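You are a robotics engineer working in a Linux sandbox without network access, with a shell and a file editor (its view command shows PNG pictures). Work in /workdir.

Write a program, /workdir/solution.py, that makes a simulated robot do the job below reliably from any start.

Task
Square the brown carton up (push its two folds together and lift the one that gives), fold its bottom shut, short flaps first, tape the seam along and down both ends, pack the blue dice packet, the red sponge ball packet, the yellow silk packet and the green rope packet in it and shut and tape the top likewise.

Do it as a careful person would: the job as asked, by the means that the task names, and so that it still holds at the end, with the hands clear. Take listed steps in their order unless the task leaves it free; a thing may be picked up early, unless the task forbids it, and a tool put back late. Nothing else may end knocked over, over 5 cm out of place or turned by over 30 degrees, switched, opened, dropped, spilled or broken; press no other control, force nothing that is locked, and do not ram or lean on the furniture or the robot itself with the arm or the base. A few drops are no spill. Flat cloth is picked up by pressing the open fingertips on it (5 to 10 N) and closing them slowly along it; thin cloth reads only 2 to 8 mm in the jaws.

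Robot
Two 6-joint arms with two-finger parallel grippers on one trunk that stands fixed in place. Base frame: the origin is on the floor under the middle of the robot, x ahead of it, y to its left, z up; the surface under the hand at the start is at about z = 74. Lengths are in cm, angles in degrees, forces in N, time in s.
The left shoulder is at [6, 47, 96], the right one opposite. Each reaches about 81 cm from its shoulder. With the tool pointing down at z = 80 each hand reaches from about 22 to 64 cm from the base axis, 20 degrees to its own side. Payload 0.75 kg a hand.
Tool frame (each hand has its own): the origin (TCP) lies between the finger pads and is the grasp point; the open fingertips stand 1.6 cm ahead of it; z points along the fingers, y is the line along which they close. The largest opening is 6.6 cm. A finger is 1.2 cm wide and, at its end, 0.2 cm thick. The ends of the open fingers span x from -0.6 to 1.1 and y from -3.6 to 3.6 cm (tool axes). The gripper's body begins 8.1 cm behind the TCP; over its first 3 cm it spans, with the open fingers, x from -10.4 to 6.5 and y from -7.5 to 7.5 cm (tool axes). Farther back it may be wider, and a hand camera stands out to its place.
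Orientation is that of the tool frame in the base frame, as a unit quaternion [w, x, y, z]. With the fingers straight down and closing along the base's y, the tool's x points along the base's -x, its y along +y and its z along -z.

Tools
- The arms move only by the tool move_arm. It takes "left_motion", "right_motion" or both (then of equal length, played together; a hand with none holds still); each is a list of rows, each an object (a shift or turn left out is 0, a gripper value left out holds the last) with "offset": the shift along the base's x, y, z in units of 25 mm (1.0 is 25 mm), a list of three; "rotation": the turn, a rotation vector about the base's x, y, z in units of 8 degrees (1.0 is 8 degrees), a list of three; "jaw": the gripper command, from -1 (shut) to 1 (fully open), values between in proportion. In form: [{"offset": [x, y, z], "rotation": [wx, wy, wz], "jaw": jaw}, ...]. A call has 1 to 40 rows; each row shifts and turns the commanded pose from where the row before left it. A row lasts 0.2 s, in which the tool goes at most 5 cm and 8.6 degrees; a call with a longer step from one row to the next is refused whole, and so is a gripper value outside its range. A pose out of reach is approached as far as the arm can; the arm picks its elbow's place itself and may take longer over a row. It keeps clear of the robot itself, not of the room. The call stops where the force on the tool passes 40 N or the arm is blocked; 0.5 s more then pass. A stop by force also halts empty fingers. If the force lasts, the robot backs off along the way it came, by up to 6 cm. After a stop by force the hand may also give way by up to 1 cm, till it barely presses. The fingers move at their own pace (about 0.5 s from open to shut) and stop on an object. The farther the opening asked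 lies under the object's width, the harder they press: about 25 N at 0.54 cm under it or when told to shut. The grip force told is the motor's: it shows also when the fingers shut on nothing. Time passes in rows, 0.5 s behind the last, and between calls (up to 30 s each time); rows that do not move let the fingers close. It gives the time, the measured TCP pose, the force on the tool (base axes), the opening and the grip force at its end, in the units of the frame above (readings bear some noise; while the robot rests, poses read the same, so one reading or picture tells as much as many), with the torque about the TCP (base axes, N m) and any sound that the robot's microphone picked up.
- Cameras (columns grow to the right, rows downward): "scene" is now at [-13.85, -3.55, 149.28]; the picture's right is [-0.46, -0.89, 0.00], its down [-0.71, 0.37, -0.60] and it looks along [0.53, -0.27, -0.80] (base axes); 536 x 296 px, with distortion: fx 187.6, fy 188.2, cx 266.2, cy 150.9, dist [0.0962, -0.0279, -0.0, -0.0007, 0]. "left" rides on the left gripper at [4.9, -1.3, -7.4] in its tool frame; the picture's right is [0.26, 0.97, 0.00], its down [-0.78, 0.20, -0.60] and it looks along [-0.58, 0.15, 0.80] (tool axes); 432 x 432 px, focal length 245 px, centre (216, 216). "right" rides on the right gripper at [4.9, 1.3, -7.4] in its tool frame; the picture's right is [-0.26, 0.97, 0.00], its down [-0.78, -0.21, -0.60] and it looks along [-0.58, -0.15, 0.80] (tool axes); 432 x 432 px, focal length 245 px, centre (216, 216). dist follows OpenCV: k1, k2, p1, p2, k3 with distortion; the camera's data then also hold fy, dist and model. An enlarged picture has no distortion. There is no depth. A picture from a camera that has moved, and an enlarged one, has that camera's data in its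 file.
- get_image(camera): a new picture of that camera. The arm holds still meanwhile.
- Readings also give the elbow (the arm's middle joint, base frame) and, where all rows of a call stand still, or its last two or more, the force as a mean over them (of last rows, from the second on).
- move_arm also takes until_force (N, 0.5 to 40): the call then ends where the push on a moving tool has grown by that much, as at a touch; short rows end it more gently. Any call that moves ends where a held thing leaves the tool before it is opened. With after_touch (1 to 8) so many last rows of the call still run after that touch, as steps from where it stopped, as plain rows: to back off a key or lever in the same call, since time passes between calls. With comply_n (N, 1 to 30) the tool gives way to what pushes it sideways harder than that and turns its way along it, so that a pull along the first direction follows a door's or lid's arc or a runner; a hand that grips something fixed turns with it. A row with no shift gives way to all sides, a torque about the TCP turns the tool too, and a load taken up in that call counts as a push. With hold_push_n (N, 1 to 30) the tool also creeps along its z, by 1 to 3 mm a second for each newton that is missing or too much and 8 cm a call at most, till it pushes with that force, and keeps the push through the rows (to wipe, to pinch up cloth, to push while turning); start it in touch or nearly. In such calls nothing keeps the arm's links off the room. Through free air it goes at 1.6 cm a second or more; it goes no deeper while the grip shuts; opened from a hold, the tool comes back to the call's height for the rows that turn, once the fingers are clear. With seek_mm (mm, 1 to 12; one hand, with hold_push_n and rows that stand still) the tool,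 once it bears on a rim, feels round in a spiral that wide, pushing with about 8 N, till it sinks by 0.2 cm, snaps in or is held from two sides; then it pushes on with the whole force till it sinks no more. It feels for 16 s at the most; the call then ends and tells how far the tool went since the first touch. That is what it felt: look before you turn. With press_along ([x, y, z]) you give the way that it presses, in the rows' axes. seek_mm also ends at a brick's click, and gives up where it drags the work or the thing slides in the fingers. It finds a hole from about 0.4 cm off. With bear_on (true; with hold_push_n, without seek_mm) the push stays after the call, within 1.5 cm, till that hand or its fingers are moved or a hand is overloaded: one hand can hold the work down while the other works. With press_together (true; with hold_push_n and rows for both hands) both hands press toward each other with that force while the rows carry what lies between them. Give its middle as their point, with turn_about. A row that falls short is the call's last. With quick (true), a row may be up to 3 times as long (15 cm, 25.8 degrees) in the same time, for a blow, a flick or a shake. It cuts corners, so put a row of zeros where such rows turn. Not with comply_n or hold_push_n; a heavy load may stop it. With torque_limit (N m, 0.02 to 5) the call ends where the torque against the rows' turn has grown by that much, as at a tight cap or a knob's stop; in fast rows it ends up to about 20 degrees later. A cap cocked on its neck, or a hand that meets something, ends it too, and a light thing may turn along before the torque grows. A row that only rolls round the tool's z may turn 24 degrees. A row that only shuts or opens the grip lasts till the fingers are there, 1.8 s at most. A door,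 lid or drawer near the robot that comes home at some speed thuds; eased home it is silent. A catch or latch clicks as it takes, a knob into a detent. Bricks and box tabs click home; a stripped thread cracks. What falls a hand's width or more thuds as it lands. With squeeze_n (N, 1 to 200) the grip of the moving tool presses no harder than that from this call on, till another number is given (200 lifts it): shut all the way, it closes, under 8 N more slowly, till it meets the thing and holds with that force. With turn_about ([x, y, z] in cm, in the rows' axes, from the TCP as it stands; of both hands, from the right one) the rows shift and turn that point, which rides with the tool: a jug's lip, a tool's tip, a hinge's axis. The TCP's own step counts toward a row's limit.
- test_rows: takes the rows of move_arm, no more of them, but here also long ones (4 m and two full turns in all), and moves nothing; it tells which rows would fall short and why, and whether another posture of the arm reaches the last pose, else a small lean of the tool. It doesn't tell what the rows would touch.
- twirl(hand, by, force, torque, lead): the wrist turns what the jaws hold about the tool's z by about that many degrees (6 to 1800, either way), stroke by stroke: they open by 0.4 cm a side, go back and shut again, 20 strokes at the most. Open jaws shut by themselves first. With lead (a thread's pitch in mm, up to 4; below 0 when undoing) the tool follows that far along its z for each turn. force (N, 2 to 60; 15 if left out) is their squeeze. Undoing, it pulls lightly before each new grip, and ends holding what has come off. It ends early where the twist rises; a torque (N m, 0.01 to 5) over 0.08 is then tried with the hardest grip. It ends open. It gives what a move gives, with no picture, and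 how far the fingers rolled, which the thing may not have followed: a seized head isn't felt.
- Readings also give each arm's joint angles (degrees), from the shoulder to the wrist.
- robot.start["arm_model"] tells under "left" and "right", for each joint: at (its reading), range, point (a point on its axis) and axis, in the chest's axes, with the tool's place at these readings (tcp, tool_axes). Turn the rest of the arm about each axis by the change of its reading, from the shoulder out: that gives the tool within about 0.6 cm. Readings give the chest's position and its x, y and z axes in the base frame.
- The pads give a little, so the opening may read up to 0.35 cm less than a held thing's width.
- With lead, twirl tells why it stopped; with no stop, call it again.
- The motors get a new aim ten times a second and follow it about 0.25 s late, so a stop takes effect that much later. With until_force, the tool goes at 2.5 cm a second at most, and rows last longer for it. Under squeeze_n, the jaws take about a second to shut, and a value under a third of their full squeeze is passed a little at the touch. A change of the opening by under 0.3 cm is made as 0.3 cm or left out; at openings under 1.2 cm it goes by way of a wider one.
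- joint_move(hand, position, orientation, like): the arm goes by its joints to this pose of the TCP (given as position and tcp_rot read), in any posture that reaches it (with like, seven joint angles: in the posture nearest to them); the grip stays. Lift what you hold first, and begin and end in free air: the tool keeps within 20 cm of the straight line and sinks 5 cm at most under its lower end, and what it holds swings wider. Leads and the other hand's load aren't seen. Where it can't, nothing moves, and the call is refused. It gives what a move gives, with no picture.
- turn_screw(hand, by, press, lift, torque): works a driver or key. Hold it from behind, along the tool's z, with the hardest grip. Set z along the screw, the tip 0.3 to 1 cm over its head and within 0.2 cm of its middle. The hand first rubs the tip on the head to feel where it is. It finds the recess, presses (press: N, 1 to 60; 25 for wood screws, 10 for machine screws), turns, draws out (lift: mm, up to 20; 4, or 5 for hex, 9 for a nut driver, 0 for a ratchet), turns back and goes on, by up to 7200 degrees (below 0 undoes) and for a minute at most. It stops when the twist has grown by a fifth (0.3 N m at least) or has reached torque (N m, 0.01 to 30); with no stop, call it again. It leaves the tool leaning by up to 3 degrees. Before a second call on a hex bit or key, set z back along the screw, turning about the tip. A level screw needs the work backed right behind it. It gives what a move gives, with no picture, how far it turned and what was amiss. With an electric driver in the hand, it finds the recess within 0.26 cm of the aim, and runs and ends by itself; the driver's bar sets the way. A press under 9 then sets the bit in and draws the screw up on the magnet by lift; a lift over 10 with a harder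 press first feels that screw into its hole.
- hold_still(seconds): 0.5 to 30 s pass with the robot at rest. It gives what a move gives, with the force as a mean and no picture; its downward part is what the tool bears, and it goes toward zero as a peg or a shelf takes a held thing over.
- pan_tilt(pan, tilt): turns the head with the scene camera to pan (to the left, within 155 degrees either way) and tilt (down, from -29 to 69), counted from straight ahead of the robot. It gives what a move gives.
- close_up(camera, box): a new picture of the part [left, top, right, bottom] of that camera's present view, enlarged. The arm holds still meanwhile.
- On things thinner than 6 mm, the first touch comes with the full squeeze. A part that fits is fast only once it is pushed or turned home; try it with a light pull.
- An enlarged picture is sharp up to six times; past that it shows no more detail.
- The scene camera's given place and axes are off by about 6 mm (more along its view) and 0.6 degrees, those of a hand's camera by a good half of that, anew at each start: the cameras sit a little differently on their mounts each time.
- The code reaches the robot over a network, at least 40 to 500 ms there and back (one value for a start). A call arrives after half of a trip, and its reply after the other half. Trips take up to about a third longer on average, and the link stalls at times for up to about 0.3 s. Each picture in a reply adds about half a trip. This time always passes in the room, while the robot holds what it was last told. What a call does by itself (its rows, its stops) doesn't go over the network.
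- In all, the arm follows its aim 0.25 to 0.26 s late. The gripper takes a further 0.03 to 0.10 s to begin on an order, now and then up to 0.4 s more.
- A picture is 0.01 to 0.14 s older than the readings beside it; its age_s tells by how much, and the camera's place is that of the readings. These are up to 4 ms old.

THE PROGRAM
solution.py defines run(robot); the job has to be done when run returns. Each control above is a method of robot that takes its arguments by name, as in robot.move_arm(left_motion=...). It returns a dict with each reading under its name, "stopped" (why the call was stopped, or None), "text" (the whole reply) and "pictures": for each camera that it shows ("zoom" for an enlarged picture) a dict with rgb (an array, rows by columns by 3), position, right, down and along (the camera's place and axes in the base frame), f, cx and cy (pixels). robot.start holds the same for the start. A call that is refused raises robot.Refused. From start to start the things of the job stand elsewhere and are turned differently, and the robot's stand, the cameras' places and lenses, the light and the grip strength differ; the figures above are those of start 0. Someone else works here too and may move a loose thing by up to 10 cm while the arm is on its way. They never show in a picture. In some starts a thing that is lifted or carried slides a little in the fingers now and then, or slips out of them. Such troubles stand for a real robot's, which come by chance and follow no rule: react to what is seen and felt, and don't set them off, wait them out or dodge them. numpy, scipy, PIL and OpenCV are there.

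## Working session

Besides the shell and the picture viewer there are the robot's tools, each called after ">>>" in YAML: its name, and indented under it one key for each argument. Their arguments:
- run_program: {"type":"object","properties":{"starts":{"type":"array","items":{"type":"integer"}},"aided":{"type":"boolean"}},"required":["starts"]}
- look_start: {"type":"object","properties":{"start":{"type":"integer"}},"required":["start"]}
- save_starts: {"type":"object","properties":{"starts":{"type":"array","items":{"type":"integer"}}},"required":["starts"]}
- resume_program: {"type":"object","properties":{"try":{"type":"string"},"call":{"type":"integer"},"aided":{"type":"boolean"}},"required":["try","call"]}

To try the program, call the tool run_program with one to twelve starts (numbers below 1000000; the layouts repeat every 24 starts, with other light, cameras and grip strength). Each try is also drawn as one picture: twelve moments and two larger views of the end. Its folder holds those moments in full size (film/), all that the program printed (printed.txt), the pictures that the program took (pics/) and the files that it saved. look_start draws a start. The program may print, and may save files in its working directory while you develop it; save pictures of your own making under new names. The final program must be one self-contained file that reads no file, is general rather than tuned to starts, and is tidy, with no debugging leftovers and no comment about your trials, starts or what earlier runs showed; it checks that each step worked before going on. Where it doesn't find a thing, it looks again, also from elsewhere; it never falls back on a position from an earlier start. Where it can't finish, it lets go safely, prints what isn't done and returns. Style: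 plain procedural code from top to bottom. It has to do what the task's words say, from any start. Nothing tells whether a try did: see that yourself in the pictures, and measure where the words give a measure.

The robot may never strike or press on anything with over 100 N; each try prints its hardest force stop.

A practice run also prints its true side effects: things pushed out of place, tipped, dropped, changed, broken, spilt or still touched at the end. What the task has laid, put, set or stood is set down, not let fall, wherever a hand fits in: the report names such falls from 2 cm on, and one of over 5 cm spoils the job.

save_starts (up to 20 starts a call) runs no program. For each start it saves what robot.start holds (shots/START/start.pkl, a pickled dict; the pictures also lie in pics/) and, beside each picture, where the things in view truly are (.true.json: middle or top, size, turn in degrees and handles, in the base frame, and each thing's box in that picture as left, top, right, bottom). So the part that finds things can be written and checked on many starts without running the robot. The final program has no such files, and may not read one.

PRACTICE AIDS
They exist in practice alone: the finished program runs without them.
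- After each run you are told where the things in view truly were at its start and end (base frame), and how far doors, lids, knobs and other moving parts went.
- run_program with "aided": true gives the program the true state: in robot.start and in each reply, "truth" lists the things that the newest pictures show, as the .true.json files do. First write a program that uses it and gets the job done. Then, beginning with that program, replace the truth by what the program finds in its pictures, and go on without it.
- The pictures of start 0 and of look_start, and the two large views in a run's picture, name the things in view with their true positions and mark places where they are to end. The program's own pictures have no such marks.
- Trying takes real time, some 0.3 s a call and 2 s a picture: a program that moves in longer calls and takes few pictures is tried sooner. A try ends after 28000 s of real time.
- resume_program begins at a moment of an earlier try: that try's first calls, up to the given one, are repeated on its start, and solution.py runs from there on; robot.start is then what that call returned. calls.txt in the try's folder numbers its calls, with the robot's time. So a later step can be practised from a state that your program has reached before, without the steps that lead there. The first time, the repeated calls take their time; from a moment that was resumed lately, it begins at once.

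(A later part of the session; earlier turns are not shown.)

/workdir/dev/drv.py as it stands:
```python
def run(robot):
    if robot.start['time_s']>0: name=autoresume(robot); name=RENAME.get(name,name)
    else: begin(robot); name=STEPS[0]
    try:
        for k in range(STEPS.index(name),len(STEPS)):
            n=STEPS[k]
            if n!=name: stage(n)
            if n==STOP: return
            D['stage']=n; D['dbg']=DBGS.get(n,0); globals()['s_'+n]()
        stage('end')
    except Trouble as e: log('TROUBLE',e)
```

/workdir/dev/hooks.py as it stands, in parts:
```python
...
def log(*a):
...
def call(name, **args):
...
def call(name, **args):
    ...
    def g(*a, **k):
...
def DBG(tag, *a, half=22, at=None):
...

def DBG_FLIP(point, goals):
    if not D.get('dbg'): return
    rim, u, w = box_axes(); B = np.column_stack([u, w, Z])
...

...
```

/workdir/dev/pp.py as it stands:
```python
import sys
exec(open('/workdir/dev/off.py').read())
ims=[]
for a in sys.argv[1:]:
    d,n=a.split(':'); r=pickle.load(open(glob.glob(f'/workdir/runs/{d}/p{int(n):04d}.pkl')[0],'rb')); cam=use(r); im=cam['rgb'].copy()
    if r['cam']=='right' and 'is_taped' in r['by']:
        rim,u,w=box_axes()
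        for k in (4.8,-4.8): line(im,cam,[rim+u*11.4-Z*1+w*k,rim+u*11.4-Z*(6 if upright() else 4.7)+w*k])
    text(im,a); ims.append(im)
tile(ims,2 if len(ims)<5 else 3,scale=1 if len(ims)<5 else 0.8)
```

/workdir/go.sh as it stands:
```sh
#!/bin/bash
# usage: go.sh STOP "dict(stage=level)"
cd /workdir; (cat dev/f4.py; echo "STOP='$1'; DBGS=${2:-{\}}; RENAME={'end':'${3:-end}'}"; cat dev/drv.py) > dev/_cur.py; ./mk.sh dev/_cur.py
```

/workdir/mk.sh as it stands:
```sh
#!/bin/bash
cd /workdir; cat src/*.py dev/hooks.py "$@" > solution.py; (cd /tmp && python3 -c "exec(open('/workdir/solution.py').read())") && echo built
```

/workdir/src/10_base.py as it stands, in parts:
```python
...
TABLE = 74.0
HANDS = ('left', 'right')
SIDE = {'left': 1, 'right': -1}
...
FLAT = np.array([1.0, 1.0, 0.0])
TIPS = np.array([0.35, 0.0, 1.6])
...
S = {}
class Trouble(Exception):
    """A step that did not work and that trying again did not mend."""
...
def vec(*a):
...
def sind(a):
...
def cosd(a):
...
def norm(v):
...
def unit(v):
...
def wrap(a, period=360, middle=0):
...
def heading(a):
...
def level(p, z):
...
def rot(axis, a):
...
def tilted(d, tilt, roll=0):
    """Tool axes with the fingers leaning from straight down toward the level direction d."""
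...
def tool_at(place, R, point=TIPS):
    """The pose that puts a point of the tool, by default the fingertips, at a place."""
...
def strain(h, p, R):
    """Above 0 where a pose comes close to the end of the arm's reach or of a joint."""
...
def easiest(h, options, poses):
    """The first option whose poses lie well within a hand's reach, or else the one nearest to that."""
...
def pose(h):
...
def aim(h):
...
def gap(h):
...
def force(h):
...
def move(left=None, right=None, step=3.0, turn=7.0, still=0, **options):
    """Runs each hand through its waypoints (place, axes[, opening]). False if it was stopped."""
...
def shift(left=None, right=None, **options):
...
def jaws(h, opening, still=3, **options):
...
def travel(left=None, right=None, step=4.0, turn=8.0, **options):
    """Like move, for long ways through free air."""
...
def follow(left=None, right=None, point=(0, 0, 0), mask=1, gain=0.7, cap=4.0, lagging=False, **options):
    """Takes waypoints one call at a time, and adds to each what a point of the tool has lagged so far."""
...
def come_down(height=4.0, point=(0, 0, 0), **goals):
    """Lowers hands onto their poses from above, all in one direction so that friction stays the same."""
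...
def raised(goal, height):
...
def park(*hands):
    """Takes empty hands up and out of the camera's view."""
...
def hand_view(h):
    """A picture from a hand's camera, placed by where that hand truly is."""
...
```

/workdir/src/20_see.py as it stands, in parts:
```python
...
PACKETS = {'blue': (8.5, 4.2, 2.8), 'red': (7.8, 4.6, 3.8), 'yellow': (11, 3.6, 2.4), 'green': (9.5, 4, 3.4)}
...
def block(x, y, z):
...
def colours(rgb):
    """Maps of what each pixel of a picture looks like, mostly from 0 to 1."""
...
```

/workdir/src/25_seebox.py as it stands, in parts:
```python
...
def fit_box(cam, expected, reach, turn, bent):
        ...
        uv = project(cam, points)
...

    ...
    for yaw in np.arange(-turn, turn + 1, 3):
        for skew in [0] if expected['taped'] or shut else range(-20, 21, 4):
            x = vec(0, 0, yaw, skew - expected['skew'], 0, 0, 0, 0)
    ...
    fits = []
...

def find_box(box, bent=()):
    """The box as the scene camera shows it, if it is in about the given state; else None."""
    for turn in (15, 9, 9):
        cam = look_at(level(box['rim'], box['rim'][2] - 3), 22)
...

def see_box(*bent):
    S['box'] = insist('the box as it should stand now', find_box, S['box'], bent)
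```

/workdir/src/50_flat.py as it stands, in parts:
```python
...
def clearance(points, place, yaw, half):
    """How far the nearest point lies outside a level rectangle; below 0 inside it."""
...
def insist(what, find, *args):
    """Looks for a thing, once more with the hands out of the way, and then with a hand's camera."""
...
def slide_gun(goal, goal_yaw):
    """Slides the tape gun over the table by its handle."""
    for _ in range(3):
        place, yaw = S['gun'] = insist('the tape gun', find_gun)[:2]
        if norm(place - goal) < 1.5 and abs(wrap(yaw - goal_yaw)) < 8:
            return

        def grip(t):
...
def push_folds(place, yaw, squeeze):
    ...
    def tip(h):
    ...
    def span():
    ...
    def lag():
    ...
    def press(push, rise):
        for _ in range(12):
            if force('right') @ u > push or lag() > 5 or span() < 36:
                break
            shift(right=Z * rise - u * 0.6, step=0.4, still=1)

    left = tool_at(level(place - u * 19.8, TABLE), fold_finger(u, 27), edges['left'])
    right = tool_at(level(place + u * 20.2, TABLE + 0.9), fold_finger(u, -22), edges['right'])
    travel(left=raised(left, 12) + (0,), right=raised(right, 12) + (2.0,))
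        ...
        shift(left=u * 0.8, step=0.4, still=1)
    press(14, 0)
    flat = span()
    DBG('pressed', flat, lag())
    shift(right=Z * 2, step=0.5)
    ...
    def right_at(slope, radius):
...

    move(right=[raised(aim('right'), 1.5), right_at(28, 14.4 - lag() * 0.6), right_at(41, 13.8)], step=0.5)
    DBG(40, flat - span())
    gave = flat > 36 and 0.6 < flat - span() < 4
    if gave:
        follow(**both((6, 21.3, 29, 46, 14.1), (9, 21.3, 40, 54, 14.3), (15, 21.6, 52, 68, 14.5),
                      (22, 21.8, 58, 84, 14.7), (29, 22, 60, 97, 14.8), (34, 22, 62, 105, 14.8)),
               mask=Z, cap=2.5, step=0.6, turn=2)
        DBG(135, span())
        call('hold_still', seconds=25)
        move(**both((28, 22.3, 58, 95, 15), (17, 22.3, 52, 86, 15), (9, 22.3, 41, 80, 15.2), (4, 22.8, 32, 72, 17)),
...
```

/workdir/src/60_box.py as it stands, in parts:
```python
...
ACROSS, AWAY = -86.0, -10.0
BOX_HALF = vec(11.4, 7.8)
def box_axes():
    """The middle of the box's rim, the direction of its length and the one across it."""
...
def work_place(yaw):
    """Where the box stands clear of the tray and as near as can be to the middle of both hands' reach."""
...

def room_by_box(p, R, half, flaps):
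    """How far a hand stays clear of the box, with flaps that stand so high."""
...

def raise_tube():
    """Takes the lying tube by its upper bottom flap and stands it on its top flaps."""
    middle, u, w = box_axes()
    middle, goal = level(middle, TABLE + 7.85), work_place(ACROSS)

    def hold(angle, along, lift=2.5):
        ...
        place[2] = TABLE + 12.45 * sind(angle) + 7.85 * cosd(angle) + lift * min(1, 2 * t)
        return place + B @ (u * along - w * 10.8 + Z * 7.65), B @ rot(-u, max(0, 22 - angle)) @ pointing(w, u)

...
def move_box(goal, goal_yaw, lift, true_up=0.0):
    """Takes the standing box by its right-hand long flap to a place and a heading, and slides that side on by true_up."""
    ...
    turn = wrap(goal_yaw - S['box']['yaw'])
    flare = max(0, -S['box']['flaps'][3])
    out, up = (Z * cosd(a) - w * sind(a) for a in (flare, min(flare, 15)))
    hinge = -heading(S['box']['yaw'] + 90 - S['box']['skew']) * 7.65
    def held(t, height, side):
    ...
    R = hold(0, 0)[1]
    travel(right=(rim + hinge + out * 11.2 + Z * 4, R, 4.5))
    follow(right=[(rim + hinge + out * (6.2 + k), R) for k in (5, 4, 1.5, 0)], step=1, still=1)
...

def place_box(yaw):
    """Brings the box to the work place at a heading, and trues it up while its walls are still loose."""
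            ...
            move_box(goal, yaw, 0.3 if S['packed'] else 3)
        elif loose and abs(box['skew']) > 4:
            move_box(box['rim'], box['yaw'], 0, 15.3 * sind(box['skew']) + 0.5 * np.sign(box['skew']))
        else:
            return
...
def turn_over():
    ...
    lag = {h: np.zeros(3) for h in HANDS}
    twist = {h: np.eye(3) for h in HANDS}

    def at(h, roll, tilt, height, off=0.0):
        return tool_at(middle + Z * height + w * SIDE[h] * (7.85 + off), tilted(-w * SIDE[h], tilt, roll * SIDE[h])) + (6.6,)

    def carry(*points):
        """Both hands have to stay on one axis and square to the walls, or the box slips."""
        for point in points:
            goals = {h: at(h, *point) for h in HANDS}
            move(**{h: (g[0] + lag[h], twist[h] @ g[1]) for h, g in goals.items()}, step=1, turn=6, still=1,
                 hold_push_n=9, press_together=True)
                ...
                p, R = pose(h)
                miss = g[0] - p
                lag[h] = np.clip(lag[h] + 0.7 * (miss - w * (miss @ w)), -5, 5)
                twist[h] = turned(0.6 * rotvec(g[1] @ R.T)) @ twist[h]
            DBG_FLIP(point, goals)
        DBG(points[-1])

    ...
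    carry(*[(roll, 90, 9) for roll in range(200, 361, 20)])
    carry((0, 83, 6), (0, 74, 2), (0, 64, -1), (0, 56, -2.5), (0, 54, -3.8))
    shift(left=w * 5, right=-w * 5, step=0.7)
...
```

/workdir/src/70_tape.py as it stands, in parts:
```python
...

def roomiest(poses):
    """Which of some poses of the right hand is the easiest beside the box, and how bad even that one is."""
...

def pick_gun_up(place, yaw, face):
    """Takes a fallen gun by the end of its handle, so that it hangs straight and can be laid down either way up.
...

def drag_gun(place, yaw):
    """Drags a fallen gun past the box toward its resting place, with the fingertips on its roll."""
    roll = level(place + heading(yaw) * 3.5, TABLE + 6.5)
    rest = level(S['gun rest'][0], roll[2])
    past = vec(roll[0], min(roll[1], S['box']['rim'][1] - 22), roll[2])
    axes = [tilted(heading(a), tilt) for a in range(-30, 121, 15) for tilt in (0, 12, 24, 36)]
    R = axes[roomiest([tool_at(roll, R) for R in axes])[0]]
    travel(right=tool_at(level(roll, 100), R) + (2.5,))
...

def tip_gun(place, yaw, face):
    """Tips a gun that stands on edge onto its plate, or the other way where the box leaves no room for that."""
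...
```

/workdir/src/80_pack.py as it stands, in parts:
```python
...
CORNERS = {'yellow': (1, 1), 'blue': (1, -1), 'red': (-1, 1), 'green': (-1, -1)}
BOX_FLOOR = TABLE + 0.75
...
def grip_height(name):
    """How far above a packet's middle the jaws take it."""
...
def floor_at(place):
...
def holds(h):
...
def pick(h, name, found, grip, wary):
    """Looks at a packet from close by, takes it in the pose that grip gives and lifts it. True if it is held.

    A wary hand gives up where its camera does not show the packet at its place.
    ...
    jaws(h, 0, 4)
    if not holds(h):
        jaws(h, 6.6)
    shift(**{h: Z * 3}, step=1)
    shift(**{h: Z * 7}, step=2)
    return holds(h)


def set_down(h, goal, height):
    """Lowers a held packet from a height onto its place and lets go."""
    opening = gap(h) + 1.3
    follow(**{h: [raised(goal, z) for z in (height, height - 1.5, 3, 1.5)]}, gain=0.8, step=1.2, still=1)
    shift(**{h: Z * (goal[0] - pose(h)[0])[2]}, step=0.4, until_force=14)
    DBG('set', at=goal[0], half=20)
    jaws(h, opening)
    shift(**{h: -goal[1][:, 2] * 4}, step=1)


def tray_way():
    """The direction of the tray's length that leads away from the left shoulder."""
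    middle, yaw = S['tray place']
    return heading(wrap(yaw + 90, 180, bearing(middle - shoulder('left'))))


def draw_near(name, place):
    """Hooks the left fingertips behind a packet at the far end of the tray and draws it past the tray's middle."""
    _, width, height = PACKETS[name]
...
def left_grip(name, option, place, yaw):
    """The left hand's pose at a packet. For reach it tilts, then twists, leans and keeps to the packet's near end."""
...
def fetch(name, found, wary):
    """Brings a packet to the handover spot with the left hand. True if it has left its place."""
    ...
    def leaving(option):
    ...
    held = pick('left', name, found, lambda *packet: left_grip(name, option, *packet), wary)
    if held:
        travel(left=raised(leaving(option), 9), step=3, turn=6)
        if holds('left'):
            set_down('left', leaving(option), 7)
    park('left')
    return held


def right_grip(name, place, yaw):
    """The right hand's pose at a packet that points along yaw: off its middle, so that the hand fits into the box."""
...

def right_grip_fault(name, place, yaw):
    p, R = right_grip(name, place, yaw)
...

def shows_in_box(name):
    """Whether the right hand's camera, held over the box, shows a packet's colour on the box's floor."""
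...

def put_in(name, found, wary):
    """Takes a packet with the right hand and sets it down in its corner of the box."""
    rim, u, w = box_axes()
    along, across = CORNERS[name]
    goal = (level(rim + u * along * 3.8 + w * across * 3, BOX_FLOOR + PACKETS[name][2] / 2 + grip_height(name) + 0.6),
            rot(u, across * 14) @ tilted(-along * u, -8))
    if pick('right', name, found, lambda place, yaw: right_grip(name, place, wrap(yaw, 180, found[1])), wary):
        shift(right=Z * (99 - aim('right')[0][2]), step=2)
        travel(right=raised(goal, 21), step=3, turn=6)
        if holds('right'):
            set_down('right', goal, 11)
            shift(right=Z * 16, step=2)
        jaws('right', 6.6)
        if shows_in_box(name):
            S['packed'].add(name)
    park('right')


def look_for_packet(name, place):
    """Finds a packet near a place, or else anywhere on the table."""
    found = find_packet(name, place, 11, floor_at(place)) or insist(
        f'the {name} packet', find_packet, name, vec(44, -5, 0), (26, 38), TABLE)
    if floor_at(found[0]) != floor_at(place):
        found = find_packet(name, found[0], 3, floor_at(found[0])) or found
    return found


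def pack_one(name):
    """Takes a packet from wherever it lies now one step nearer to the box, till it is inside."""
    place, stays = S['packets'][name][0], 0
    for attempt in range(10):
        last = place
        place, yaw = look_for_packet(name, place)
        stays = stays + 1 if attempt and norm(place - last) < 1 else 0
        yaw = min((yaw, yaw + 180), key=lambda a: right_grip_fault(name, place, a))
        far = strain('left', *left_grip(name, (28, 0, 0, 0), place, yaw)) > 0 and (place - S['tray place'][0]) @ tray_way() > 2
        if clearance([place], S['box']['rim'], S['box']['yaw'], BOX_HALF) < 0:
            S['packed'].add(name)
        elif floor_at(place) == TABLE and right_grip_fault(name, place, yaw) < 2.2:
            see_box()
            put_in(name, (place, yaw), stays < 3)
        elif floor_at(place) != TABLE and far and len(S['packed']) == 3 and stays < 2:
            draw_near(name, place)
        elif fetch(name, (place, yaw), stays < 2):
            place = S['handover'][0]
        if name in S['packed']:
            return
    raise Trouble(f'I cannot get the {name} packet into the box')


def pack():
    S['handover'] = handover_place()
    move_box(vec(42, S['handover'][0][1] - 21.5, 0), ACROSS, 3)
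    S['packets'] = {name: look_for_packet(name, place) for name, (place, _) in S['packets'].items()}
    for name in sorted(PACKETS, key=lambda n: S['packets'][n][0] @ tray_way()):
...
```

```bash
cd /workdir && cut -c1-220 runs/144_start1/log.txt | head -14; python3 dev/pp.py 144_start1:88 2>&1 | tail -1; ls runs/144_start1
```

```text
[0] /workdir/runs/141_start1/ck_square.pkl
[87] now  t=279.8 | l p[51.4  0.3 88.1] e[0. 0. 0.] a0.0 F[ 1.5 -0.4 -4.2] g0.0 | r p[ 46.6 -20.4  90.7] e[0. 0. 0.] a0.0 F[-2.3 -2.3  8.4] g1.95
[88]      A bbf=0 btf=0 bw=54 fbf=1 ftf=0 lbf=0 ltf=0 lw=126 rbf=-0 rw=126 [48.8, -9.8, 80.7] -104.0 37
[88] left [51.1 -1.1 87.3]
[88] right [ 46.3 -20.   89.2]
[88]      T bc left wall [50.9, -1.2, 94.9] now=126.4
[88]      T bc back wall [48.8, -10.1, 96.0] now=53.6
[88]      T bc right wall [46.6, -18.7, 81.8] now=126.4
calls.txt
film
film.png
log.txt
p0088.pkl
pics
printed.txt
solution.py
```

```bash
cd /workdir && awk '/ck short2/,0' runs/141_start17/log.txt | cut -c1-150 | head -12; echo; awk '/ck flare/,0' runs/141_start20/log.txt | cut -c1-130 | head -24; echo;  awk '/ck flare/,/ck short2/' runs/141_start21/log.txt | cut -c1-130 | head -64
```

```text
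[886] #### ck short2 t=1600.0
[906] box [ 41.  -16.3  84.3] -88 fit 1.05 err [-0.4  0.1] -0 skew 1/1 [  1  -1 -33 -35] [  0  -1 -26 -24]
[927] box [ 40.5 -16.6  84.3] -88 fit 1.05 err [-0.4  0. ] -1 skew 1/2 [ 54  58 -33 -37] [ 54  58 -26 -24]
[927] #### ck tuck2 t=1668.1
[947] box [44.2 -7.3 84.3] 8 fit 0.34 err [-5.6  7.2] 80 skew 1/1 [ 53  57 -32 -36] [ 54  57 -32 -24]
[948] box [43.8 -7.4 84.3] 12 fit 0.43 err [-6.   7.1] 84 skew -2/-2 [ 43  58 -15 -36] [ 54  58 -15 -24]
[950] box [44.3 -7.4 84.3] 9 fit 0.33 err [-5.5  7.2] 81 skew 0/0 [ 53  58 -33 -36] [ 54  58 -33 -24]
[951] box [43.8 -7.4 84.3] 12 fit 0.42 err [-6.   7.1] 84 skew -3/-3 [ 43  58 -11 -37] [ 54  58 -11 -24]
[953] box [46.1 -5.9 84.3] -28 fit 0.20 err [-3.8  8.8] 44 skew -0/1 [ 55  58 -34 -34] [ 54  57 -26 -24]
[955] box [46.  -4.  84.3] -28 fit 0.17 err [-3.9 10.7] 44 skew 1/1 [ 54  60 -32 -37] [ 54  57 -26 -24]
[956] TROUBLE I cannot find the box as it should stand now

[462] #### ck flare t=829.3
[480] box [ 42.2 -14.4  84.3] -5 fit 1.07 err [-0.   0.1] -0 skew -1/-1 [ -2   0 -33 -30] [ -2   0 -33 -29]
[480] #### ck pack t=857.6
[500] box [ 42.2 -26.7  84.3] -86 fit 0.97 err [0.1 0.1] -0 skew -1/-1 [ -1  -1 -36 -23] [  0   0 -30 -22]
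[502] blue [30.3 11.4 76. ] 94 err [0.1 0.1] 1
[504] red [36.9 17.  76.5] 91 err [0.2 0.2] 3
[506] yellow [43.4 12.1 75.8] 93 err [0.1 0.3] 1
[508] green [49.8 16.  76.3] 87 err [0.3 0.2] 0
[510] blue [30.3 11.5 76. ] 94 err [0.1 0.2] 1
[512] left sees blue [30.2 10.9 76. ] 273 err [-0.  -0.4] 0
[516] left sees blue [30.2 11.  76. ] 273 err [-0.  -0.3] 0
[534] blue [29.9 -4.3 75.4] 115 err [0.1 0.2] 0
[535] box [ 42.2 -26.7  84.3] -87 fit 1.00 err [0.1 0.1] -1 skew -1/-1 [ -1   0 -37 -23] [  0   0 -30 -22]
[537] right sees blue [30.  -4.2 75.4] 116 err [0.2 0.3] 1
[538]   MOVED blue dice packet [29.8 -4.5 75.4] [25.1, -4.7, 75.4] hand 7 ['pick', 'follow', 'move', 'call']
[539]   MOVED blue dice packet [25.1 -4.7 75.4] [23.0, -4.8, 75.4] hand 8 ['pick', 'follow', 'move', 'call']
[541] right sees blue NOT FOUND
[545] blue [22.9 -4.5 75.4] 116 err [-0.1  0.3] 0
[546] box [ 42.2 -26.7  84.3] -87 fit 1.01 err [0.1 0.1] -1 skew -1/-1 [ -1   0 -39 -23] [  0   0 -30 -22]
[548] right sees blue [23.1 -4.4 75.4] 115 err [0.1 0.4] -1
[550]   >> right row 1 (row 1: the arm would meet the robot's body; short by 0.7 cm and 0.0 degrees)
[551] right sees blue [23.1 -4.4 75.4] 115 err [0.1 0.4] -1
[552]   >> right row 1 (row 1: the arm would meet the robot's body; short by 1.1 cm and 0.0 degrees)
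[560] blue [22.9 -4.5 75.4] 116 err [-0.1  0.3] 0

[535] #### ck flare t=944.2
[553] box [ 43.3 -15.2  84.3] -9 fit 1.02 err [0.4 0.1] 0 skew -3/-3 [ -1   0 -35 -31] [ -1   0 -35 -30]
[553] #### ck pack t=972.4
[573] box [ 42.2 -21.2  84.3] -87 fit 0.96 err [0.5 0.2] 0 skew -2/-2 [  0   0 -38 -25] [  0   0 -30 -23]
[575] blue [35.  19.6 76. ] 96 err [0.4 0.3] 2
[577] red [41.4 25.2 76.5] 89 err [0.4 0.3] 0
[579] yellow [48.  20.3 75.8] 93 err [0.4 0.3] 0
[581] green [54.1 24.4 76.3] 87 err [0.3 0.3] -1
[583] blue [35.  19.6 76. ] 96 err [0.4 0.3] 2
[585] left sees blue [34.5 19.4 76. ] 273 err [-0.1  0.1] -1
[589] left sees blue [34.6 19.4 76. ] 274 err [0.  0.1] 0
[607] blue [29.8  0.  75.4] 117 err [0.2 0.2] 0
[608] box [ 42.2 -21.3  84.3] -87 fit 1.01 err [0.5 0.1] 0 skew -2/-2 [  1  -1 -39 -25] [  0  -1 -30 -23]
[610] right sees blue [29.6  0.  75.4] 117 err [-0.   0.2] 0
[614] right sees blue [29.6  0.  75.4] 117 err [-0.   0.2] 0
[632]    in box blue 32.72254
[636] red [41.7 25.2 76.5] 94 err [0.3 0.3] 1
[638] left sees red [41.2 25.  76.5] 272 err [-0.2  0.1] -1
[642] left sees red [41.2 25.  76.5] 272 err [-0.2  0.1] -1
[660] red [30.2  0.2 75.9] 115 err [0.3 0.2] -2
[661] box [ 42.1 -21.3  84.3] -87 fit 0.99 err [0.5 0.1] 0 skew -2/-2 [  0  -1 -40 -24] [  0  -1 -30 -25]
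[663] right sees red [29.9  0.2 75.9] 116 err [0.1 0.2] -1
[667] right sees red [29.9  0.2 75.9] 116 err [0.1 0.2] -1
[681]   MOVED red sponge ball packet [ 44.1 -16.2  79.9] [45.1, -21.1, 78.3] hand 2 ['set_down', 'jaws', 'move', 'call']
[685]    in box red 34.332775
[689] yellow [48.  20.3 75.8] 93 err [0.3 0.3] 0
[691] left sees yellow [47.5 19.8 75.8] 273 err [-0.2 -0.2] 0
[695] left sees yellow [47.5 19.8 75.8] 273 err [-0.2 -0.2] 0
[713] yellow [30.   0.5 75.2] 117 err [0.3 0.1] 1
[714] box [ 43.3 -20.   84.3] -88 fit 0.87 err [0.5 0.1] 0 skew -2/-2 [  0  -1 -40 -26] [  0  -1 -30 -25]
[716] right sees yellow [29.8  0.5 75.2] 115 err [0.1 0.1] -1
[720] right sees yellow [29.8  0.5 75.2] 116 err [0.1 0.1] 0
[732]   STOP row 4 (right hand):  at 52 N  call move
[738]    in box yellow 35.889034
[741] green [54.5 24.4 76.3] 90 err [0.6 0.3] 1
[743] left sees green [53.9 24.2 76.3] 269 err [-0.   0.1] 0
[747] left sees green [53.7 24.2 76.3] 269 err [-0.2  0.1] 0
[765] green [30.1 -0.2 75.7] 117 err [0.2 0.2] 0
[766] box [ 44.2 -19.6  84.3] -88 fit 0.86 err [0.4 0.2] 0 skew -2/-2 [  0   0 -41 -27] [  0   0 -30 -25]
[768] right sees green [30.  -0.2 75.7] 116 err [0.1 0.2] -1
[772] right sees green [29.9 -0.2 75.7] 117 err [0.  0.2] 0
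[786]   MOVED green rope packet [ 40.7 -14.8  79.3] [40.8, -17.9, 79.4] hand 0 ['set_down', 'jaws', 'move', 'call']
[790]    in box green 26.182697
[793] box [ 44.7 -18.2  84.3] -90 fit 0.91 err [0.5 0.2] -0 skew -2/-2 [  0  -2 -41 -28] [  0  -2 -30 -25]
[793]      T blue dice packet [40.9, -24.6, 76.1] yaw=-88.0 tilt=0
[793]      T red sponge ball packet [46.3, -19.2, 78.2] yaw=162.0 tilt=90
[793]      T yellow silk packet [48.4, -24.3, 79.8] yaw=-79.0 tilt=51
[793]      T green rope packet [40.9, -17.9, 79.1] yaw=-6.0 tilt=90
[793] #### ck short2 t=1344.9
```

```bash
cd /workdir && for s in 14 18 0 3; do echo == $s; awk '/ck flip/,/ck flare/' runs/141_start$s/log.txt | grep -a "flip (0\|STOP\|(0, 54" | sed 's/  */ /g' | cut -c1-210 ; done
```

```text
== 14
[535] flip (0, 83, 6) l [-0.1 0.4 0.3] [-0.2 -1. -0.1] F16 r [0.2 0.2 0.7] [ 0.7 -1.1 -0.5] F-15
[536] flip (0, 74, 2) l [-0.5 0.6 0. ] [ 0.1 -0.2 -0.2] F19 r [-0.2 0.2 0.4] [ 0.2 -0.3 0. ] F-13
[537] flip (0, 64, -1) l [-0.1 0.9 0.3] [-0.4 0.2 0.2] F20 r [-0.8 0.3 -0.1] [0.3 0.2 1. ] F-14
[538] flip (0, 56, -2.5) l [0.6 1.1 1.2] [-1.3 -0.1 0.7] F18 r [-0.1 0.3 1.1] [ 1.5 -3.4 2.4] F-21
[539] STOP row 3 (right hand): at 52 N call move
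[539] flip (0, 54, -3.8) l [0.7 1.1 2.6] [-3.2 -0.4 0.7] F-2 r [-0.2 0.2 1.8] [ 2.9 -2.5 2.3] F1
[539] (0, 54, -3.8) t=954.2 | l p[41.6 -6.1 84.8] e[0. 0. 0.] a0.0 F[ 2.6 -2.1 0.2] g6.6 | r p[ 38.6 -24.6 84. ] e[0. 0. 0.] a0.0 F[ 2.7 1.2 -6.9] g6.57
== 18
[655] flip (0, 83, 6) l [-0.3 0.6 0.4] [-0.3 -1.2 -0.8] F14 r [0.3 0.3 0.6] [ 0.5 -1.1 -0.9] F-20
[656] flip (0, 74, 2) l [-0.8 0.4 1.1] [-0.6 -1.7 -0.7] F16 r [-0.1 -0. 0. ] [-0.2 -0.5 0. ] F-19
[657] flip (0, 64, -1) l [-0.4 1. 0.8] [-0.5 -0.2 0.2] F20 r [-1.6 0.7 -0.3] [-0.2 1.5 2.7] F-13
[658] flip (0, 56, -2.5) l [ 0.4 1.9 -0.2] [ 0.4 -1.1 0.2] F22 r [-0.6 0.8 1. ] [1.5 0.6 1.4] F-20
[659] STOP row 3 (right hand): at 51 N call move
[659] flip (0, 54, -3.8) l [0.5 2.1 1. ] [-1.3 -0.7 0.5] F7 r [-0.6 0.8 2.3] [3.2 0.9 1.4] F-1
[659] (0, 54, -3.8) t=1184.4 | l p[41.6 -5.5 83.2] e[0. 0. 0.] a0.0 F[-7.6 7.8 3.7] g6.58 | r p[ 38.2 -24.5 84.5] e[0. 0. 0.] a0.0 F[-1.8 -1.2 1.7] g6.6
== 0
[450] flip (0, 83, 6) l [-0.6 0.1 -0.2] [ 0.1 0.1 -0.9] F21 r [ 0.1 -0.1 0.8] [ 0.9 -1.1 -0.2] F-12
[451] flip (0, 74, 2) l [-0.7 -0. -0.2] [ 0.2 -0.4 -0.8] F22 r [-0.1 -0.4 0. ] [ 0.1 -0.2 -0.5] F-15
[452] flip (0, 64, -1) l [1.3 1.1 0.2] [-0.1 0.4 1.7] F19 r [-1.4 0.4 -0.1] [ 0.2 -0.8 2.8] F-14
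[453] flip (0, 56, -2.5) l [1.5 1.2 1.6] [-1.9 0.7 2.4] F13 r [-0.7 0.4 -0.4] [-0.8 -0.2 1.7] F-11
[454] flip (0, 54, -3.8) l [1.6 1.2 2.9] [-2.9 -0. 2.4] F20 r [-0.3 0.4 0. ] [-0.4 -0.6 1.4] F-13
[454] (0, 54, -3.8) t=834.2 | l p[42.1 -6.4 85.1] e[4.6 1.2 2.3] a6.7 F[ 0.4 20.1 23.2] g6.6 | r p[ 37.9 -24.7 82.2] e[ 1. -0.5 -0.5] a1.3 F[ -7.4 -11.9 4.3] g6.57
== 3
[487] flip (0, 83, 6) l [-0.5 0. 0.3] [-0.1 -0. -0.7] F17 r [ 0.1 -0.2 0.8] [ 0.7 -1.1 -0.4] F-16
[488] flip (0, 74, 2) l [-0.8 0. 0.8] [-0.3 -0.4 -1.2] F16 r [-0.3 -0.4 0.1] [-0.1 -0.2 0.2] F-13
[489] flip (0, 64, -1) l [1.1 1.1 0.5] [-0.7 -0.1 1.6] F18 r [-1.7 0.4 -0.1] [ 0.4 -0.4 3.5] F-15
[490] flip (0, 56, -2.5) l [1.4 1.3 1.5] [-1.8 -0.2 2.1] F10 r [-0.9 0.5 -0.3] [-0.5 0.4 2. ] F-10
[491] flip (0, 54, -3.8) l [1.5 1.1 2.8] [-2.5 -0.2 2. ] F24 r [-0.2 0.4 -0.2] [-0.6 -0.6 1.2] F-12
[491] (0, 54, -3.8) t=852.9 | l p[42.1 -6.5 85. ] e[4.9 1. 2.4] a6.0 F[-3.8 24.6 23.5] g6.6 | r p[ 38.2 -24.9 82. ] e[ 0.4 -0.3 -0.5] a1.8 F[ -5.5 -11.5 3.8] g6.58
```

```bash
cd /workdir && sed -n 1,158p src/20_see.py && sed -n 194,210p src/20_see.py
```

```text
# ---------------------------------------------------------------- finding things in pictures

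# Length, width and height of each packet.
PACKETS = {'blue': (8.5, 4.2, 2.8), 'red': (7.8, 4.6, 3.8), 'yellow': (11, 3.6, 2.4), 'green': (9.5, 4, 3.4)}
TRAY_FLOOR = TABLE + 0.6


def block(x, y, z):
    return np.array([(a, b, c) for a in x for b in y for c in z], float)


def drum(x, y, radius, z):
    return np.array([vec(x, y, c) + heading(a) * radius for a in range(0, 360, 15) for c in z])


# The tape gun in its own axes: x from the handle to the roller, z along the roll's axis.
GUN_HANDLE = block((-15.35, -3.3), (-2.9, -0.7), (-1.5, 1.5))
GUN_HUB = drum(3.5, 0.75, 3.7, (2.5,))
GUN_ROLL = drum(3.5, 0.75, 5.5, (-2.4, 2.4))
GUN_PLATE = np.array([(-4, -3.1, -2.9), (-4, 2.5, -2.9), (6.1, 2.9, -2.9), (14.8, -4.7, -2.9), (14, -5.6, -2.9)])
GUN_ROLLER = vec(14.1, -5.0, 0)
GUN_TAPE = np.vstack([drum(14.1, -5.0, 1.25, (-2.4, 2.4)), block((7.6,), (4.4,), (-2.4, 2.4))])
GUN_HEIGHT = TABLE + 2.9

# How the gun can lie, by its turn about its x: hub up, plate up or on either edge. With its pitch and height then.
GUN_FACES = {0: (0, 2.9), 180: (0, 2.9), -90: (21.3, 4.9), 90: (6.5, 4.6)}


def colours(rgb):
    """Maps of what each pixel of a picture looks like, mostly from 0 to 1."""
    logs = np.log(cv2.GaussianBlur(rgb.astype(np.float32), (0, 0), 0.7) + 4)
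    r, b = logs[..., 0] - logs[..., 1], logs[..., 2] - logs[..., 1]
    light = np.log(rgb.astype(np.float32).sum(-1) + 12)

    def over(v, width=0.2):
        return np.clip(0.5 + v / width, 0, 1)

    def unprinted(v):
        return cv2.morphologyEx(v, cv2.MORPH_CLOSE, cv2.getStructuringElement(cv2.MORPH_ELLIPSE, (11, 11)))

    wood = S.get('wood', vec(0.24, -0.45))
    unlike = np.hypot(r - wood[0], b - wood[1])
    return {'blue packet': unprinted(over(b - r - 0.4)),
            'red packet': unprinted(over(r + b - 0.35) * over(r - 0.3)),
            'yellow packet': unprinted(over(-0.95 - b, 0.4) * over(0.38 - r, 0.1)),
            'green packet': unprinted(over(-0.22 - r) * over(-0.1 - b)),
            'red': over(r - 0.68),
            'orange': over(r - wood[0] - 0.1, 0.1) * over(wood[1] - 0.15 - b, 0.15),
            'robot': over(0.25 - np.hypot(r, b), 0.1) * over(S.get('glow', 5.7) - 0.5 - light),
            'grey': over(0.5 * wood[0] - 0.5 * wood[1] + 0.03 - r + b, 0.1) * over(0.12 - np.abs(r), 0.06),
            'other': np.clip(unlike / 0.25, 0, 1),
            'card': np.clip((r + b - wood.sum()) / 0.07, -1, 2) * over(0.2 - unlike, 0.1),
            'slot': np.clip(cv2.morphologyEx(light, cv2.MORPH_BLACKHAT, np.ones((11, 11))) / 0.5, 0, 1),
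            'light': light, 'r': r, 'b': b}


def sample(image, uv):
    return ndimage.map_coordinates(image, [uv[..., 1], uv[..., 0]], order=1, mode='nearest')


def plan_view(cam, image, middle, half, cell, border=cv2.BORDER_REPLICATE):
    """A map of the picture laid out on the level plane through middle: rows along x, columns along y."""
    x, y = np.mgrid[-half[0]:half[0] + 1, -half[1]:half[1] + 1] * cell
    uv = project(cam, middle + np.stack([x, y, 0 * x], -1)).astype(np.float32)
    return cv2.remap(np.float32(image), uv[..., 0], uv[..., 1], cv2.INTER_LINEAR, borderMode=border)


def match(cam, model, middle, reach, yaws, cell):
    """The place near middle and the turn at which a model fits a picture best, and how well.

    The model lists (map, weight, convex solids): inside the solids' outline that map is high.
    """
    maps = colours(cam['rgb'])
    size = max(np.linalg.norm(s, axis=1).max() for _, _, solids in model for s in solids)
    half = int(1.2 * size / cell) + 10
    span = (np.ones(2) * reach / cell).astype(int)
    views = [plan_view(cam, maps[name], middle, span + half, cell, cv2.BORDER_CONSTANT) for name, _, _ in model]
    best = None, None, -np.inf
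    for yaw in yaws:
        score = 0
        for view, (_, weight, solids) in zip(views, model):
            mask = np.zeros((2 * half + 1,) * 2, np.uint8)
            for solid in solids:
                rays = middle + solid @ rot(Z, yaw).T - cam['place']
                shadow = cam['place'] + rays * (middle[2] - cam['place'][2]) / rays[:, 2:] - middle
                corners = np.round((shadow[:, 1::-1] / cell + half) * 16).astype(np.int32)
                cv2.fillConvexPoly(mask, cv2.convexHull(corners), 255, cv2.LINE_AA, 4)
            mask = mask.astype(np.float32) / 255
            band = mask - cv2.GaussianBlur(mask, (0, 0), 4)
            score = score + cv2.matchTemplate(view, band, cv2.TM_CCORR) * weight / (band * mask).sum()
        if score.max() > best[2]:
            at = np.unravel_index(score.argmax(), score.shape) - span
            best = middle + vec(*at, 0) * cell, float(yaw), float(score.max())
    return best


def silhouette(cam, solids):
    """How much of each pixel some convex solids cover."""
    mask = np.zeros(cam['rgb'].shape[:2], np.uint8)
    for solid in solids:
        corners = np.round(project(cam, solid) * 16).astype(np.int32)
        cv2.fillConvexPoly(mask, cv2.convexHull(corners), 255, cv2.LINE_AA, 4)
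    return mask.astype(np.float32) / 255


def climb(score, x, steps, rounds=9):
    """Goes uphill from x in random directions, in steps that shrink from round to round."""
    chance, best = np.random.default_rng(0), score(x)
    for size in np.geomspace(1, 0.06, rounds):
        for _ in range(14 * len(x)):
            step = chance.normal(size=len(x)) * steps * size * (chance.random(len(x)) < 0.6)
            for trial in (x + step, x - step):
                value = score(trial)
                if value > best:
                    x, best = trial, value
                    break
    return x, best


def locate(model, middle, reach, yaws, half, least):
    """Finds a model in a wide picture and measures it in a close one. None if it is not there."""
    cam = look_at(middle, min(34, half + 0.6 * np.max(reach)))
    place, yaw, _ = match(cam, model, middle, reach, yaws, 0.4)
    place, yaw, _ = match(cam, model, place, 3, yaw + np.arange(-9, 10, 3), 0.2)
    if np.max(reach) > 6:
        cam = look_at(place, half)
    place, yaw, score = match(cam, model, place, 1.5, yaw + np.arange(-4, 4.1, 1), 0.12)
    return (place, yaw) if score > least else None


def flat_model():
    slots = [block((-3.75, -3.25), (5.1 * s, 12.4 * s), (0.4,)) for s in (1, -1)]
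    crease = block((-3.75, -3.25), (-4.5, 4.5), (0.4,))
    sheet = block((-18.5, 18.5), (-12.45, 12.45), (-0.5, 0))
    return [('card', 0.6, [sheet]), ('slot', 0.5, slots), ('slot', -0.3, [crease])]


def gun_model(face):
    pitch, height = GUN_FACES[face]
    R = rot(vec(0, -1, 0), pitch) @ rot(vec(1, 0, 0), face)
    handle, hub, roll, tape, plate = (solid @ R.T + Z * (TABLE + height - GUN_HEIGHT)
                                      for solid in (GUN_HANDLE, GUN_HUB, GUN_ROLL, GUN_TAPE, GUN_PLATE))
    if face == 0:
        return [('red', 0.7, [handle, hub]), ('orange', 0.3, [roll]), ('grey', -0.3, [hub])]
    if face == 180:
        return [('red', 0.45, [handle]), ('orange', 0.3, [roll]), ('grey', 0.35, [plate])]
    return [('red', 0.5, [handle]), ('orange', 0.5, [roll, tape])]


def packet_model(name):
    return [(name + ' packet', 1, [block(*[(-v / 2, v / 2) for v in PACKETS[name]])])]


def tray_model():
    return [('other', 1, [block((-9.9, 9.9), (-12.9, 12.9), (0,))])]


def find_packet(name, middle, reach, floor):
    """A packet's middle and the heading of its length."""
    middle = level(middle, floor + PACKETS[name][2] / 2)
    return locate(packet_model(name), middle, reach, range(0, 180, 12), 10, 0.3)


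def find_table_edge(cam):
    """The x at which the table's top begins."""
    middle = vec(30, -15, TABLE)
    maps = colours(cam['rgb'])
    other, light = (plan_view(cam, maps[k], middle, (24, 70), 0.5) for k in ('other', 'light'))
    off = np.flatnonzero(((other > 0.7) | (light < np.median(light[-10:]) - 0.35)).mean(1) > 0.75)
    return middle[0] + 0.5 * (off[-1] - 23) if len(off) else middle[0] - 12
```

```bash
cd /workdir && python3 - <<'E'
def sub(p, a, b):
    s=open(p).read(); assert s.count(a)==1, (p, a, s.count(a)); open(p,'w').write(s.replace(a,b))
# ---- squaring
p='src/50_flat.py'
sub(p,'''        for _ in range(12):
            if force('right') @ u > push or lag() > 5 or span() < 36:
                break
            shift(right=Z * rise - u * 0.6, step=0.4, still=1)
''','''        for _ in range(12):
            if force('right') @ u > push or lag() > push / 6 or span() < 36:
                break
            slipped = (tip('left') - anchor) * FLAT
            hold_back = norm(slipped) > 0.7 and norm(aim('left')[0] - left[0]) < 4
            shift(left=-unit(slipped) * 0.6 if hold_back else None, right=Z * rise - u * 0.6, step=0.4, still=1)
''')
sub(p,'''    press(14, 0)
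    flat = span()
''','''    left, anchor = aim('left'), tip('left')
    press(15, 0)
    flat = span()
''')
sub(p,'''    move(right=[raised(aim('right'), 1.5), right_at(28, 14.4 - lag() * 0.6), right_at(41, 13.8)], step=0.5)
''','''    move(left=[aim('left'), (left[0] + (tip('left') - anchor) * FLAT / 2, left[1])],
         right=[raised(aim('right'), 1.5), right_at(28, 14.4 - lag() * 0.6), right_at(41, 13.8)], step=0.5)
''')
sub(p,'''(6, 21.3, 29, 46, 14.1), (9, 21.3, 40, 54, 14.3), (15, 21.6, 52, 68, 14.5),
                      (22, 21.8, 58, 84, 14.7),''','''(6, 21.3, 29, 46, 14.1), (10, 21.3, 37, 54, 14.3), (16, 21.6, 48, 68, 14.5),
                      (22, 21.8, 56, 84, 14.7),''')
sub(p,'''        DBG(135, span())
''','''        for _ in range(3):
            if span() > 16.3:
                shift(left=u * 0.5, right=-u * 0.7, step=0.4, still=2)
        DBG(135, span())
''')
# ---- box finding
p='src/25_seebox.py'
sub(p,"else range(-20, 21, 4):","else range(-12, 45 if expected['lying'] or turn > 15 else 29, 4):")
sub(p,'''def find_box(box, bent=()):
    """The box as the scene camera shows it, if it is in about the given state; else None."""
    for turn in (15, 9, 9):''','''def find_box(box, bent=(), turns=(15, 9, 9)):
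    """The box as the scene camera shows it, if it is in about the given state; else None."""
    for turn in turns:''')
sub(p,'''def see_box(*bent):
    S['box'] = insist('the box as it should stand now', find_box, S['box'], bent)''','''def see_box(*bent):
    """Measures the standing box. If it is not where it was left, it is looked for at every heading."""
    def find():
        turned_any_way = dict(S['box'], rim=level((S['box']['rim'] + vec(42, -17, 0)) / 2, S['box']['rim'][2]), yaw=-48)
        return find_box(S['box'], bent) or find_box(turned_any_way, bent, (90, 9, 9))

    S['box'] = insist('the box as it should stand now', find)''')
# ---- box handling
p='src/60_box.py'
sub(p,"        return place + B @ (u * along - w * 10.8 + Z * 7.65), B","        return place + B @ (flap + u * along), B")
sub(p,'''    middle, goal = level(middle, TABLE + 7.85), work_place(ACROSS)
''','''    skew = S['box']['skew']
    middle, goal = level(middle, TABLE + 7.85), work_place(ACROSS)
    flap = u * 7.65 * sind(skew) - w * 10.8 + Z * (15.3 * cosd(skew) - 7.65)
''')
sub(p,"    flare = max(0, -S['box']['flaps'][3])\n","    flare = np.clip(-S['box']['flaps'][3], 0, 30)\n")
sub(p,"    travel(right=(rim + hinge + out * 11.2 + Z * 4, R, 4.5))","    travel(right=(rim + hinge + out * 11.2 + Z * 4, R, 6))")
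sub(p,'''def place_box(yaw):''','''def squeeze_corners():
    """Bends a standing tube that has sprung back past square, with its two sharp corners between the open jaws."""
    rim, u, _ = box_axes()
    diagonal = u * 11.2 + heading(S['box']['yaw'] + 90 - S['box']['skew']) * 7.65
    d, half = unit(diagonal), norm(diagonal)

    def at(h, reach, option):
        return tool_at(rim - Z * 3 - d * SIDE[h] * reach, tilted(d * SIDE[h], *option)) + (3,)

    options = [(tilt, roll) for tilt in (55, 50, 60, 65) for roll in (0, 180)]
    options = {h: easiest(h, options, lambda option: [at(h, k, option) for k in (7.4, half + 3)]) for h in HANDS}
    DBG('squeeze', options)
    travel(**{h: raised(at(h, half + 4, options[h]), 14) for h in HANDS})
    come_down(**{h: at(h, half + 2, options[h]) for h in HANDS}, point=TIPS)
    follow(**{h: [at(h, k, options[h]) for k in np.linspace(half, 7.4, 8)] for h in HANDS}, point=TIPS, step=0.6)
    call('hold_still', seconds=20)
    DBG('squeezed')
    move(**{h: at(h, half + 3, options[h]) for h in HANDS}, step=0.4)
    park(*HANDS)
    S['box']['skew'] = 3.0
    see_box()


def place_box(yaw):''')
sub(p,'''        elif loose and abs(box['skew']) > 4:
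            move_box(box['rim'], box['yaw'], 0, 15.3 * sind(box['skew']) + 0.5 * np.sign(box['skew']))
''','''        elif loose and box['skew'] > 4:
            squeeze_corners()
''')
sub(p,'''    def carry(*points):
        """Both hands have to stay on one axis and square to the walls, or the box slips."""
        for point in points:
            goals = {h: at(h, *point) for h in HANDS}
''','''    def carry(*points):
        """Both hands have to stay on one axis and square to the walls, or the box slips."""
        for roll, tilt, height in points:
            goals, before = {h: at(h, roll, tilt, max(height, landed[h])) for h in HANDS}, {h: pose(h)[0] for h in HANDS}
''')
sub(p,'''                miss = g[0] - p
                lag[h] =''','''                miss = g[0] - p
                if height < 0 and miss[2] < -0.7 and before[h][2] - p[2] < 0.25:
                    landed[h] = max(height, landed[h])
                miss[2] *= height >= 0
                lag[h] =''')
sub(p,"            DBG_FLIP(point, goals)","            DBG_FLIP((roll, tilt, height), goals)")
sub(p,'''    twist = {h: np.eye(3) for h in HANDS}
''','''    twist = {h: np.eye(3) for h in HANDS}
    landed = {h: -np.inf for h in HANDS}
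''')
sub(p,"    carry((0, 83, 6), (0, 74, 2), (0, 64, -1), (0, 56, -2.5), (0, 54, -3.8))","    carry((0, 83, 6), (0, 74, 2), (0, 67, 0), *[(0, 63 - 2 * k, -1 - 0.75 * k) for k in range(5)])")
# ---- gun drag shares with packets
p='src/70_tape.py'
i=open(p).read(); a=i[i.index('def roomiest'):i.index('def pick_gun_up')]; sub(p,a,'')
i=open(p).read(); a=i[i.index('def drag_gun'):i.index('def tip_gun')]
sub(p,a,'''def drag_gun(place, yaw):
    """Drags a fallen gun past the box toward its resting place, with the fingertips on its roll."""
    roll = level(place + heading(yaw) * 3.5, TABLE + 6.5)
    drag(roll, vec(roll[0], min(roll[1], S['box']['rim'][1] - 22), 0), S['gun rest'][0])


''')
p='src/60_box.py'
i=open(p).read(); a=i[i.index('def room_by_box'):i.index('def raise_tube')]
sub(p,a,'''def cramp(p, R):
    """Above 0 where a pose of the right hand strains its arm, or comes too near to the box or the robot's stand."""
    flaps = S['box']['flaps'][2:]
    body = p + block((-10.4, -2, 6.5), (-7.5, 0, 7.5), (-8.1, -11)) @ R.T
    low = body[body[:, 2] < S['box']['rim'][2] + 1 + 7.5 * cosd(np.abs(flaps).min())]
    room = clearance(np.vstack([low, p + block((0,), (-5, 5), (-4,)) @ R.T]), S['box']['rim'], S['box']['yaw'],
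                     BOX_HALF + vec(0, 7.4 * sind(np.clip(-flaps.min(), 0, 35))))
    return max(0, strain('right', p, R)) + 2 * max(0, -room) + max(0, 15.5 - body[:, 0].min())


def roomiest(poses):
    """Which of some poses of the right hand is the least cramped, and how cramped even that one is."""
    faults = [max(cramp(p + d, R) for d in block((-0.7, 0.7), (-0.7, 0.7), (0,))) for p, R in poses]
    k = int(np.argmin([fault + 1 + R[2, 2] for fault, (_, R) in zip(faults, poses)]))
    return k, faults[k]


def drag(top, *places):
    """Presses the right fingertips on the top of a thing and drags it through some places."""
    axes = [tilted(heading(a), tilt) for a in range(-30, 196, 15) for tilt in (0, 12, 24, 36)]
    R = axes[roomiest([tool_at(top, R) for R in axes])[0]]
    press = {'hold_push_n': 10, 'press_along': [0, 0, -1]}
    travel(right=tool_at(level(top, 100), R) + (2.5,))
    come_down(right=tool_at(top + Z * 3, R), point=TIPS)
    move(right=aim('right'), still=20, **press)
    DBG('on top', at=top)
    for a, b in zip((top,) + places, places):
        shift(right=(b - a) * FLAT, step=0.8, **press)
    park('right')


''')
# ---- packing
p='src/80_pack.py'
sub(p,'''    """Looks at a packet from close by, takes it in the pose that grip gives and lifts it. True if it is held.
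''','''    """Looks at a packet from close by and takes it in the pose that grip gives. True if it is held.
''')
i=open(p).read(); a=i[i.index("    if not holds(h):\n        jaws(h, 6.6)"):i.index('def tray_way')]
sub(p,a,'''    if not holds(h):
        jaws(h, 6.6)
    return holds(h)


def lift(h):
    shift(**{h: Z * 3}, step=1)
    shift(**{h: Z * 7}, step=2)


def lower(h, goal, height):
    """Lowers a held packet from a height onto its place. False if it meets something before it is there."""
    if follow(**{h: [raised(goal, z) for z in (height, height - 1.5, 3, 1.5)]}, gain=0.8, step=1.2, still=1):
        shift(**{h: Z * (goal[0] - pose(h)[0])[2]}, step=0.4, until_force=14)
    DBG('set', at=goal[0], half=20)
    log('   lowered', pose(h)[0] - goal[0])
    return pose(h)[0][2] < goal[0][2] + 1.5


def release(h):
    jaws(h, gap(h) + 1.3)
    shift(**{h: -aim(h)[1][:, 2] * 4}, step=1)


''')
sub(p,'''    if held:
        travel(left=raised(leaving(option), 9), step=3, turn=6)
        if holds('left'):
            set_down('left', leaving(option), 7)
''','''    if held:
        lift('left')
        travel(left=raised(leaving(option), 9), step=3, turn=6)
        if holds('left'):
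            lower('left', leaving(option), 7)
            release('left')
''')
i=open(p).read(); a=i[i.index("def right_grip_fault"):i.index('def shows_in_box')]
sub(p,a,'''def in_right_view(name):
    return colours(hand_view('right')['rgb'])[name + ' packet'] > 0.5


def still_sits(name, taken):
    """Whether a packet fills the same part of the right hand's picture as when it was taken."""
    now = in_right_view(name)
    log('   sits', name, (now & taken).sum() / (now | taken).sum() * 100, taken.sum(), now.sum())
    return (now & taken).sum() > 0.75 * (now | taken).sum()


''')
i=open(p).read(); a=i[i.index("def put_in"):i.index('def look_for_packet')]
sub(p,a,'''def put_in(name, found, wary):
    """Takes a packet with the right hand and sets it down in its corner of the box.

    One that has slid in the jaws would not fit there, so it goes back to be taken anew.
    """
    rim, u, w = box_axes()
    along, across = CORNERS[name]
    goal = (level(rim + u * along * 3.8 + w * across * 3, BOX_FLOOR + PACKETS[name][2] / 2 + grip_height(name) + 0.6),
            rot(u, across * 14) @ tilted(-along * u, -8))
    if pick('right', name, found, lambda place, yaw: right_grip(name, place, wrap(yaw, 180, found[1])), wary):
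        source, taken = pose('right'), in_right_view(name)
        lift('right')
        shift(right=Z * (99 - aim('right')[0][2]), step=2)
        travel(right=[raised(goal, 21), raised(goal, 16)], step=3, turn=6)
        placed = holds('right') and still_sits(name, taken) and lower('right', goal, 11)
        if placed:
            release('right')
        shift(right=Z * (goal[0][2] + 21 - aim('right')[0][2]), step=2)
        if not placed and holds('right'):
            travel(right=[(level(source[0], 99), source[1]), raised(source, 9)], step=3, turn=6)
            lower('right', source, 7)
            release('right')
        else:
            jaws('right', 6.6)
            if shows_in_box(name):
                S['packed'].add(name)
    park('right')


''')
i=open(p).read(); a=i[i.index("def pack_one"):i.index('def pack():')]
sub(p,a,'''def pack_one(name):
    """Takes a packet from wherever it lies now one step nearer to the box, till it is inside."""
    place, spot, stays = S['packets'][name][0], S['handover'][0], 0
    for attempt in range(12):
        last = place
        place, yaw = look_for_packet(name, place)
        stays = stays + 1 if attempt and norm(place - last) < 1 else 0
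        yaw = min((yaw, yaw + 180), key=lambda a: cramp(*right_grip(name, place, a)))
        on_table, handy = floor_at(place) == TABLE, cramp(*right_grip(name, place, yaw)) < 2.2
        far = strain('left', *left_grip(name, (28, 0, 0, 0), place, yaw)) > 0 and (place - S['tray place'][0]) @ tray_way() > 2
        if clearance([place], S['box']['rim'], S['box']['yaw'], BOX_HALF) < 0:
            S['packed'].add(name)
        elif on_table and 3 < norm((place - spot) * FLAT) < 13 and stays % 2 == handy:
            drag(place + Z * PACKETS[name][2] / 2, spot)
        elif on_table and handy:
            see_box()
            put_in(name, (place, yaw), stays < 4)
        elif not on_table and far and len(S['packed']) == 3 and stays < 2:
            draw_near(name, place)
        elif fetch(name, (place, yaw), stays < 2):
            place = spot
        if name in S['packed']:
            return
    raise Trouble(f'I cannot get the {name} packet into the box')


''')
E
grep -n "room_by_box\|true_up\|set_down" src/*.py dev/hooks.py dev/f4.py
```

```text
src/60_box.py:98:def move_box(goal, goal_yaw, lift, true_up=0.0):
src/60_box.py:99:    """Takes the standing box by its right-hand long flap to a place and a heading, and slides that side on by true_up."""
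src/60_box.py:123:    if true_up:
src/60_box.py:124:        shift(right=heading(goal_yaw) * true_up + Z * 0.4, step=0.4, still=2)
```

```bash
cd /workdir && ./go.sh tuck "dict(square=1,short=1)"
```

```text
built
```

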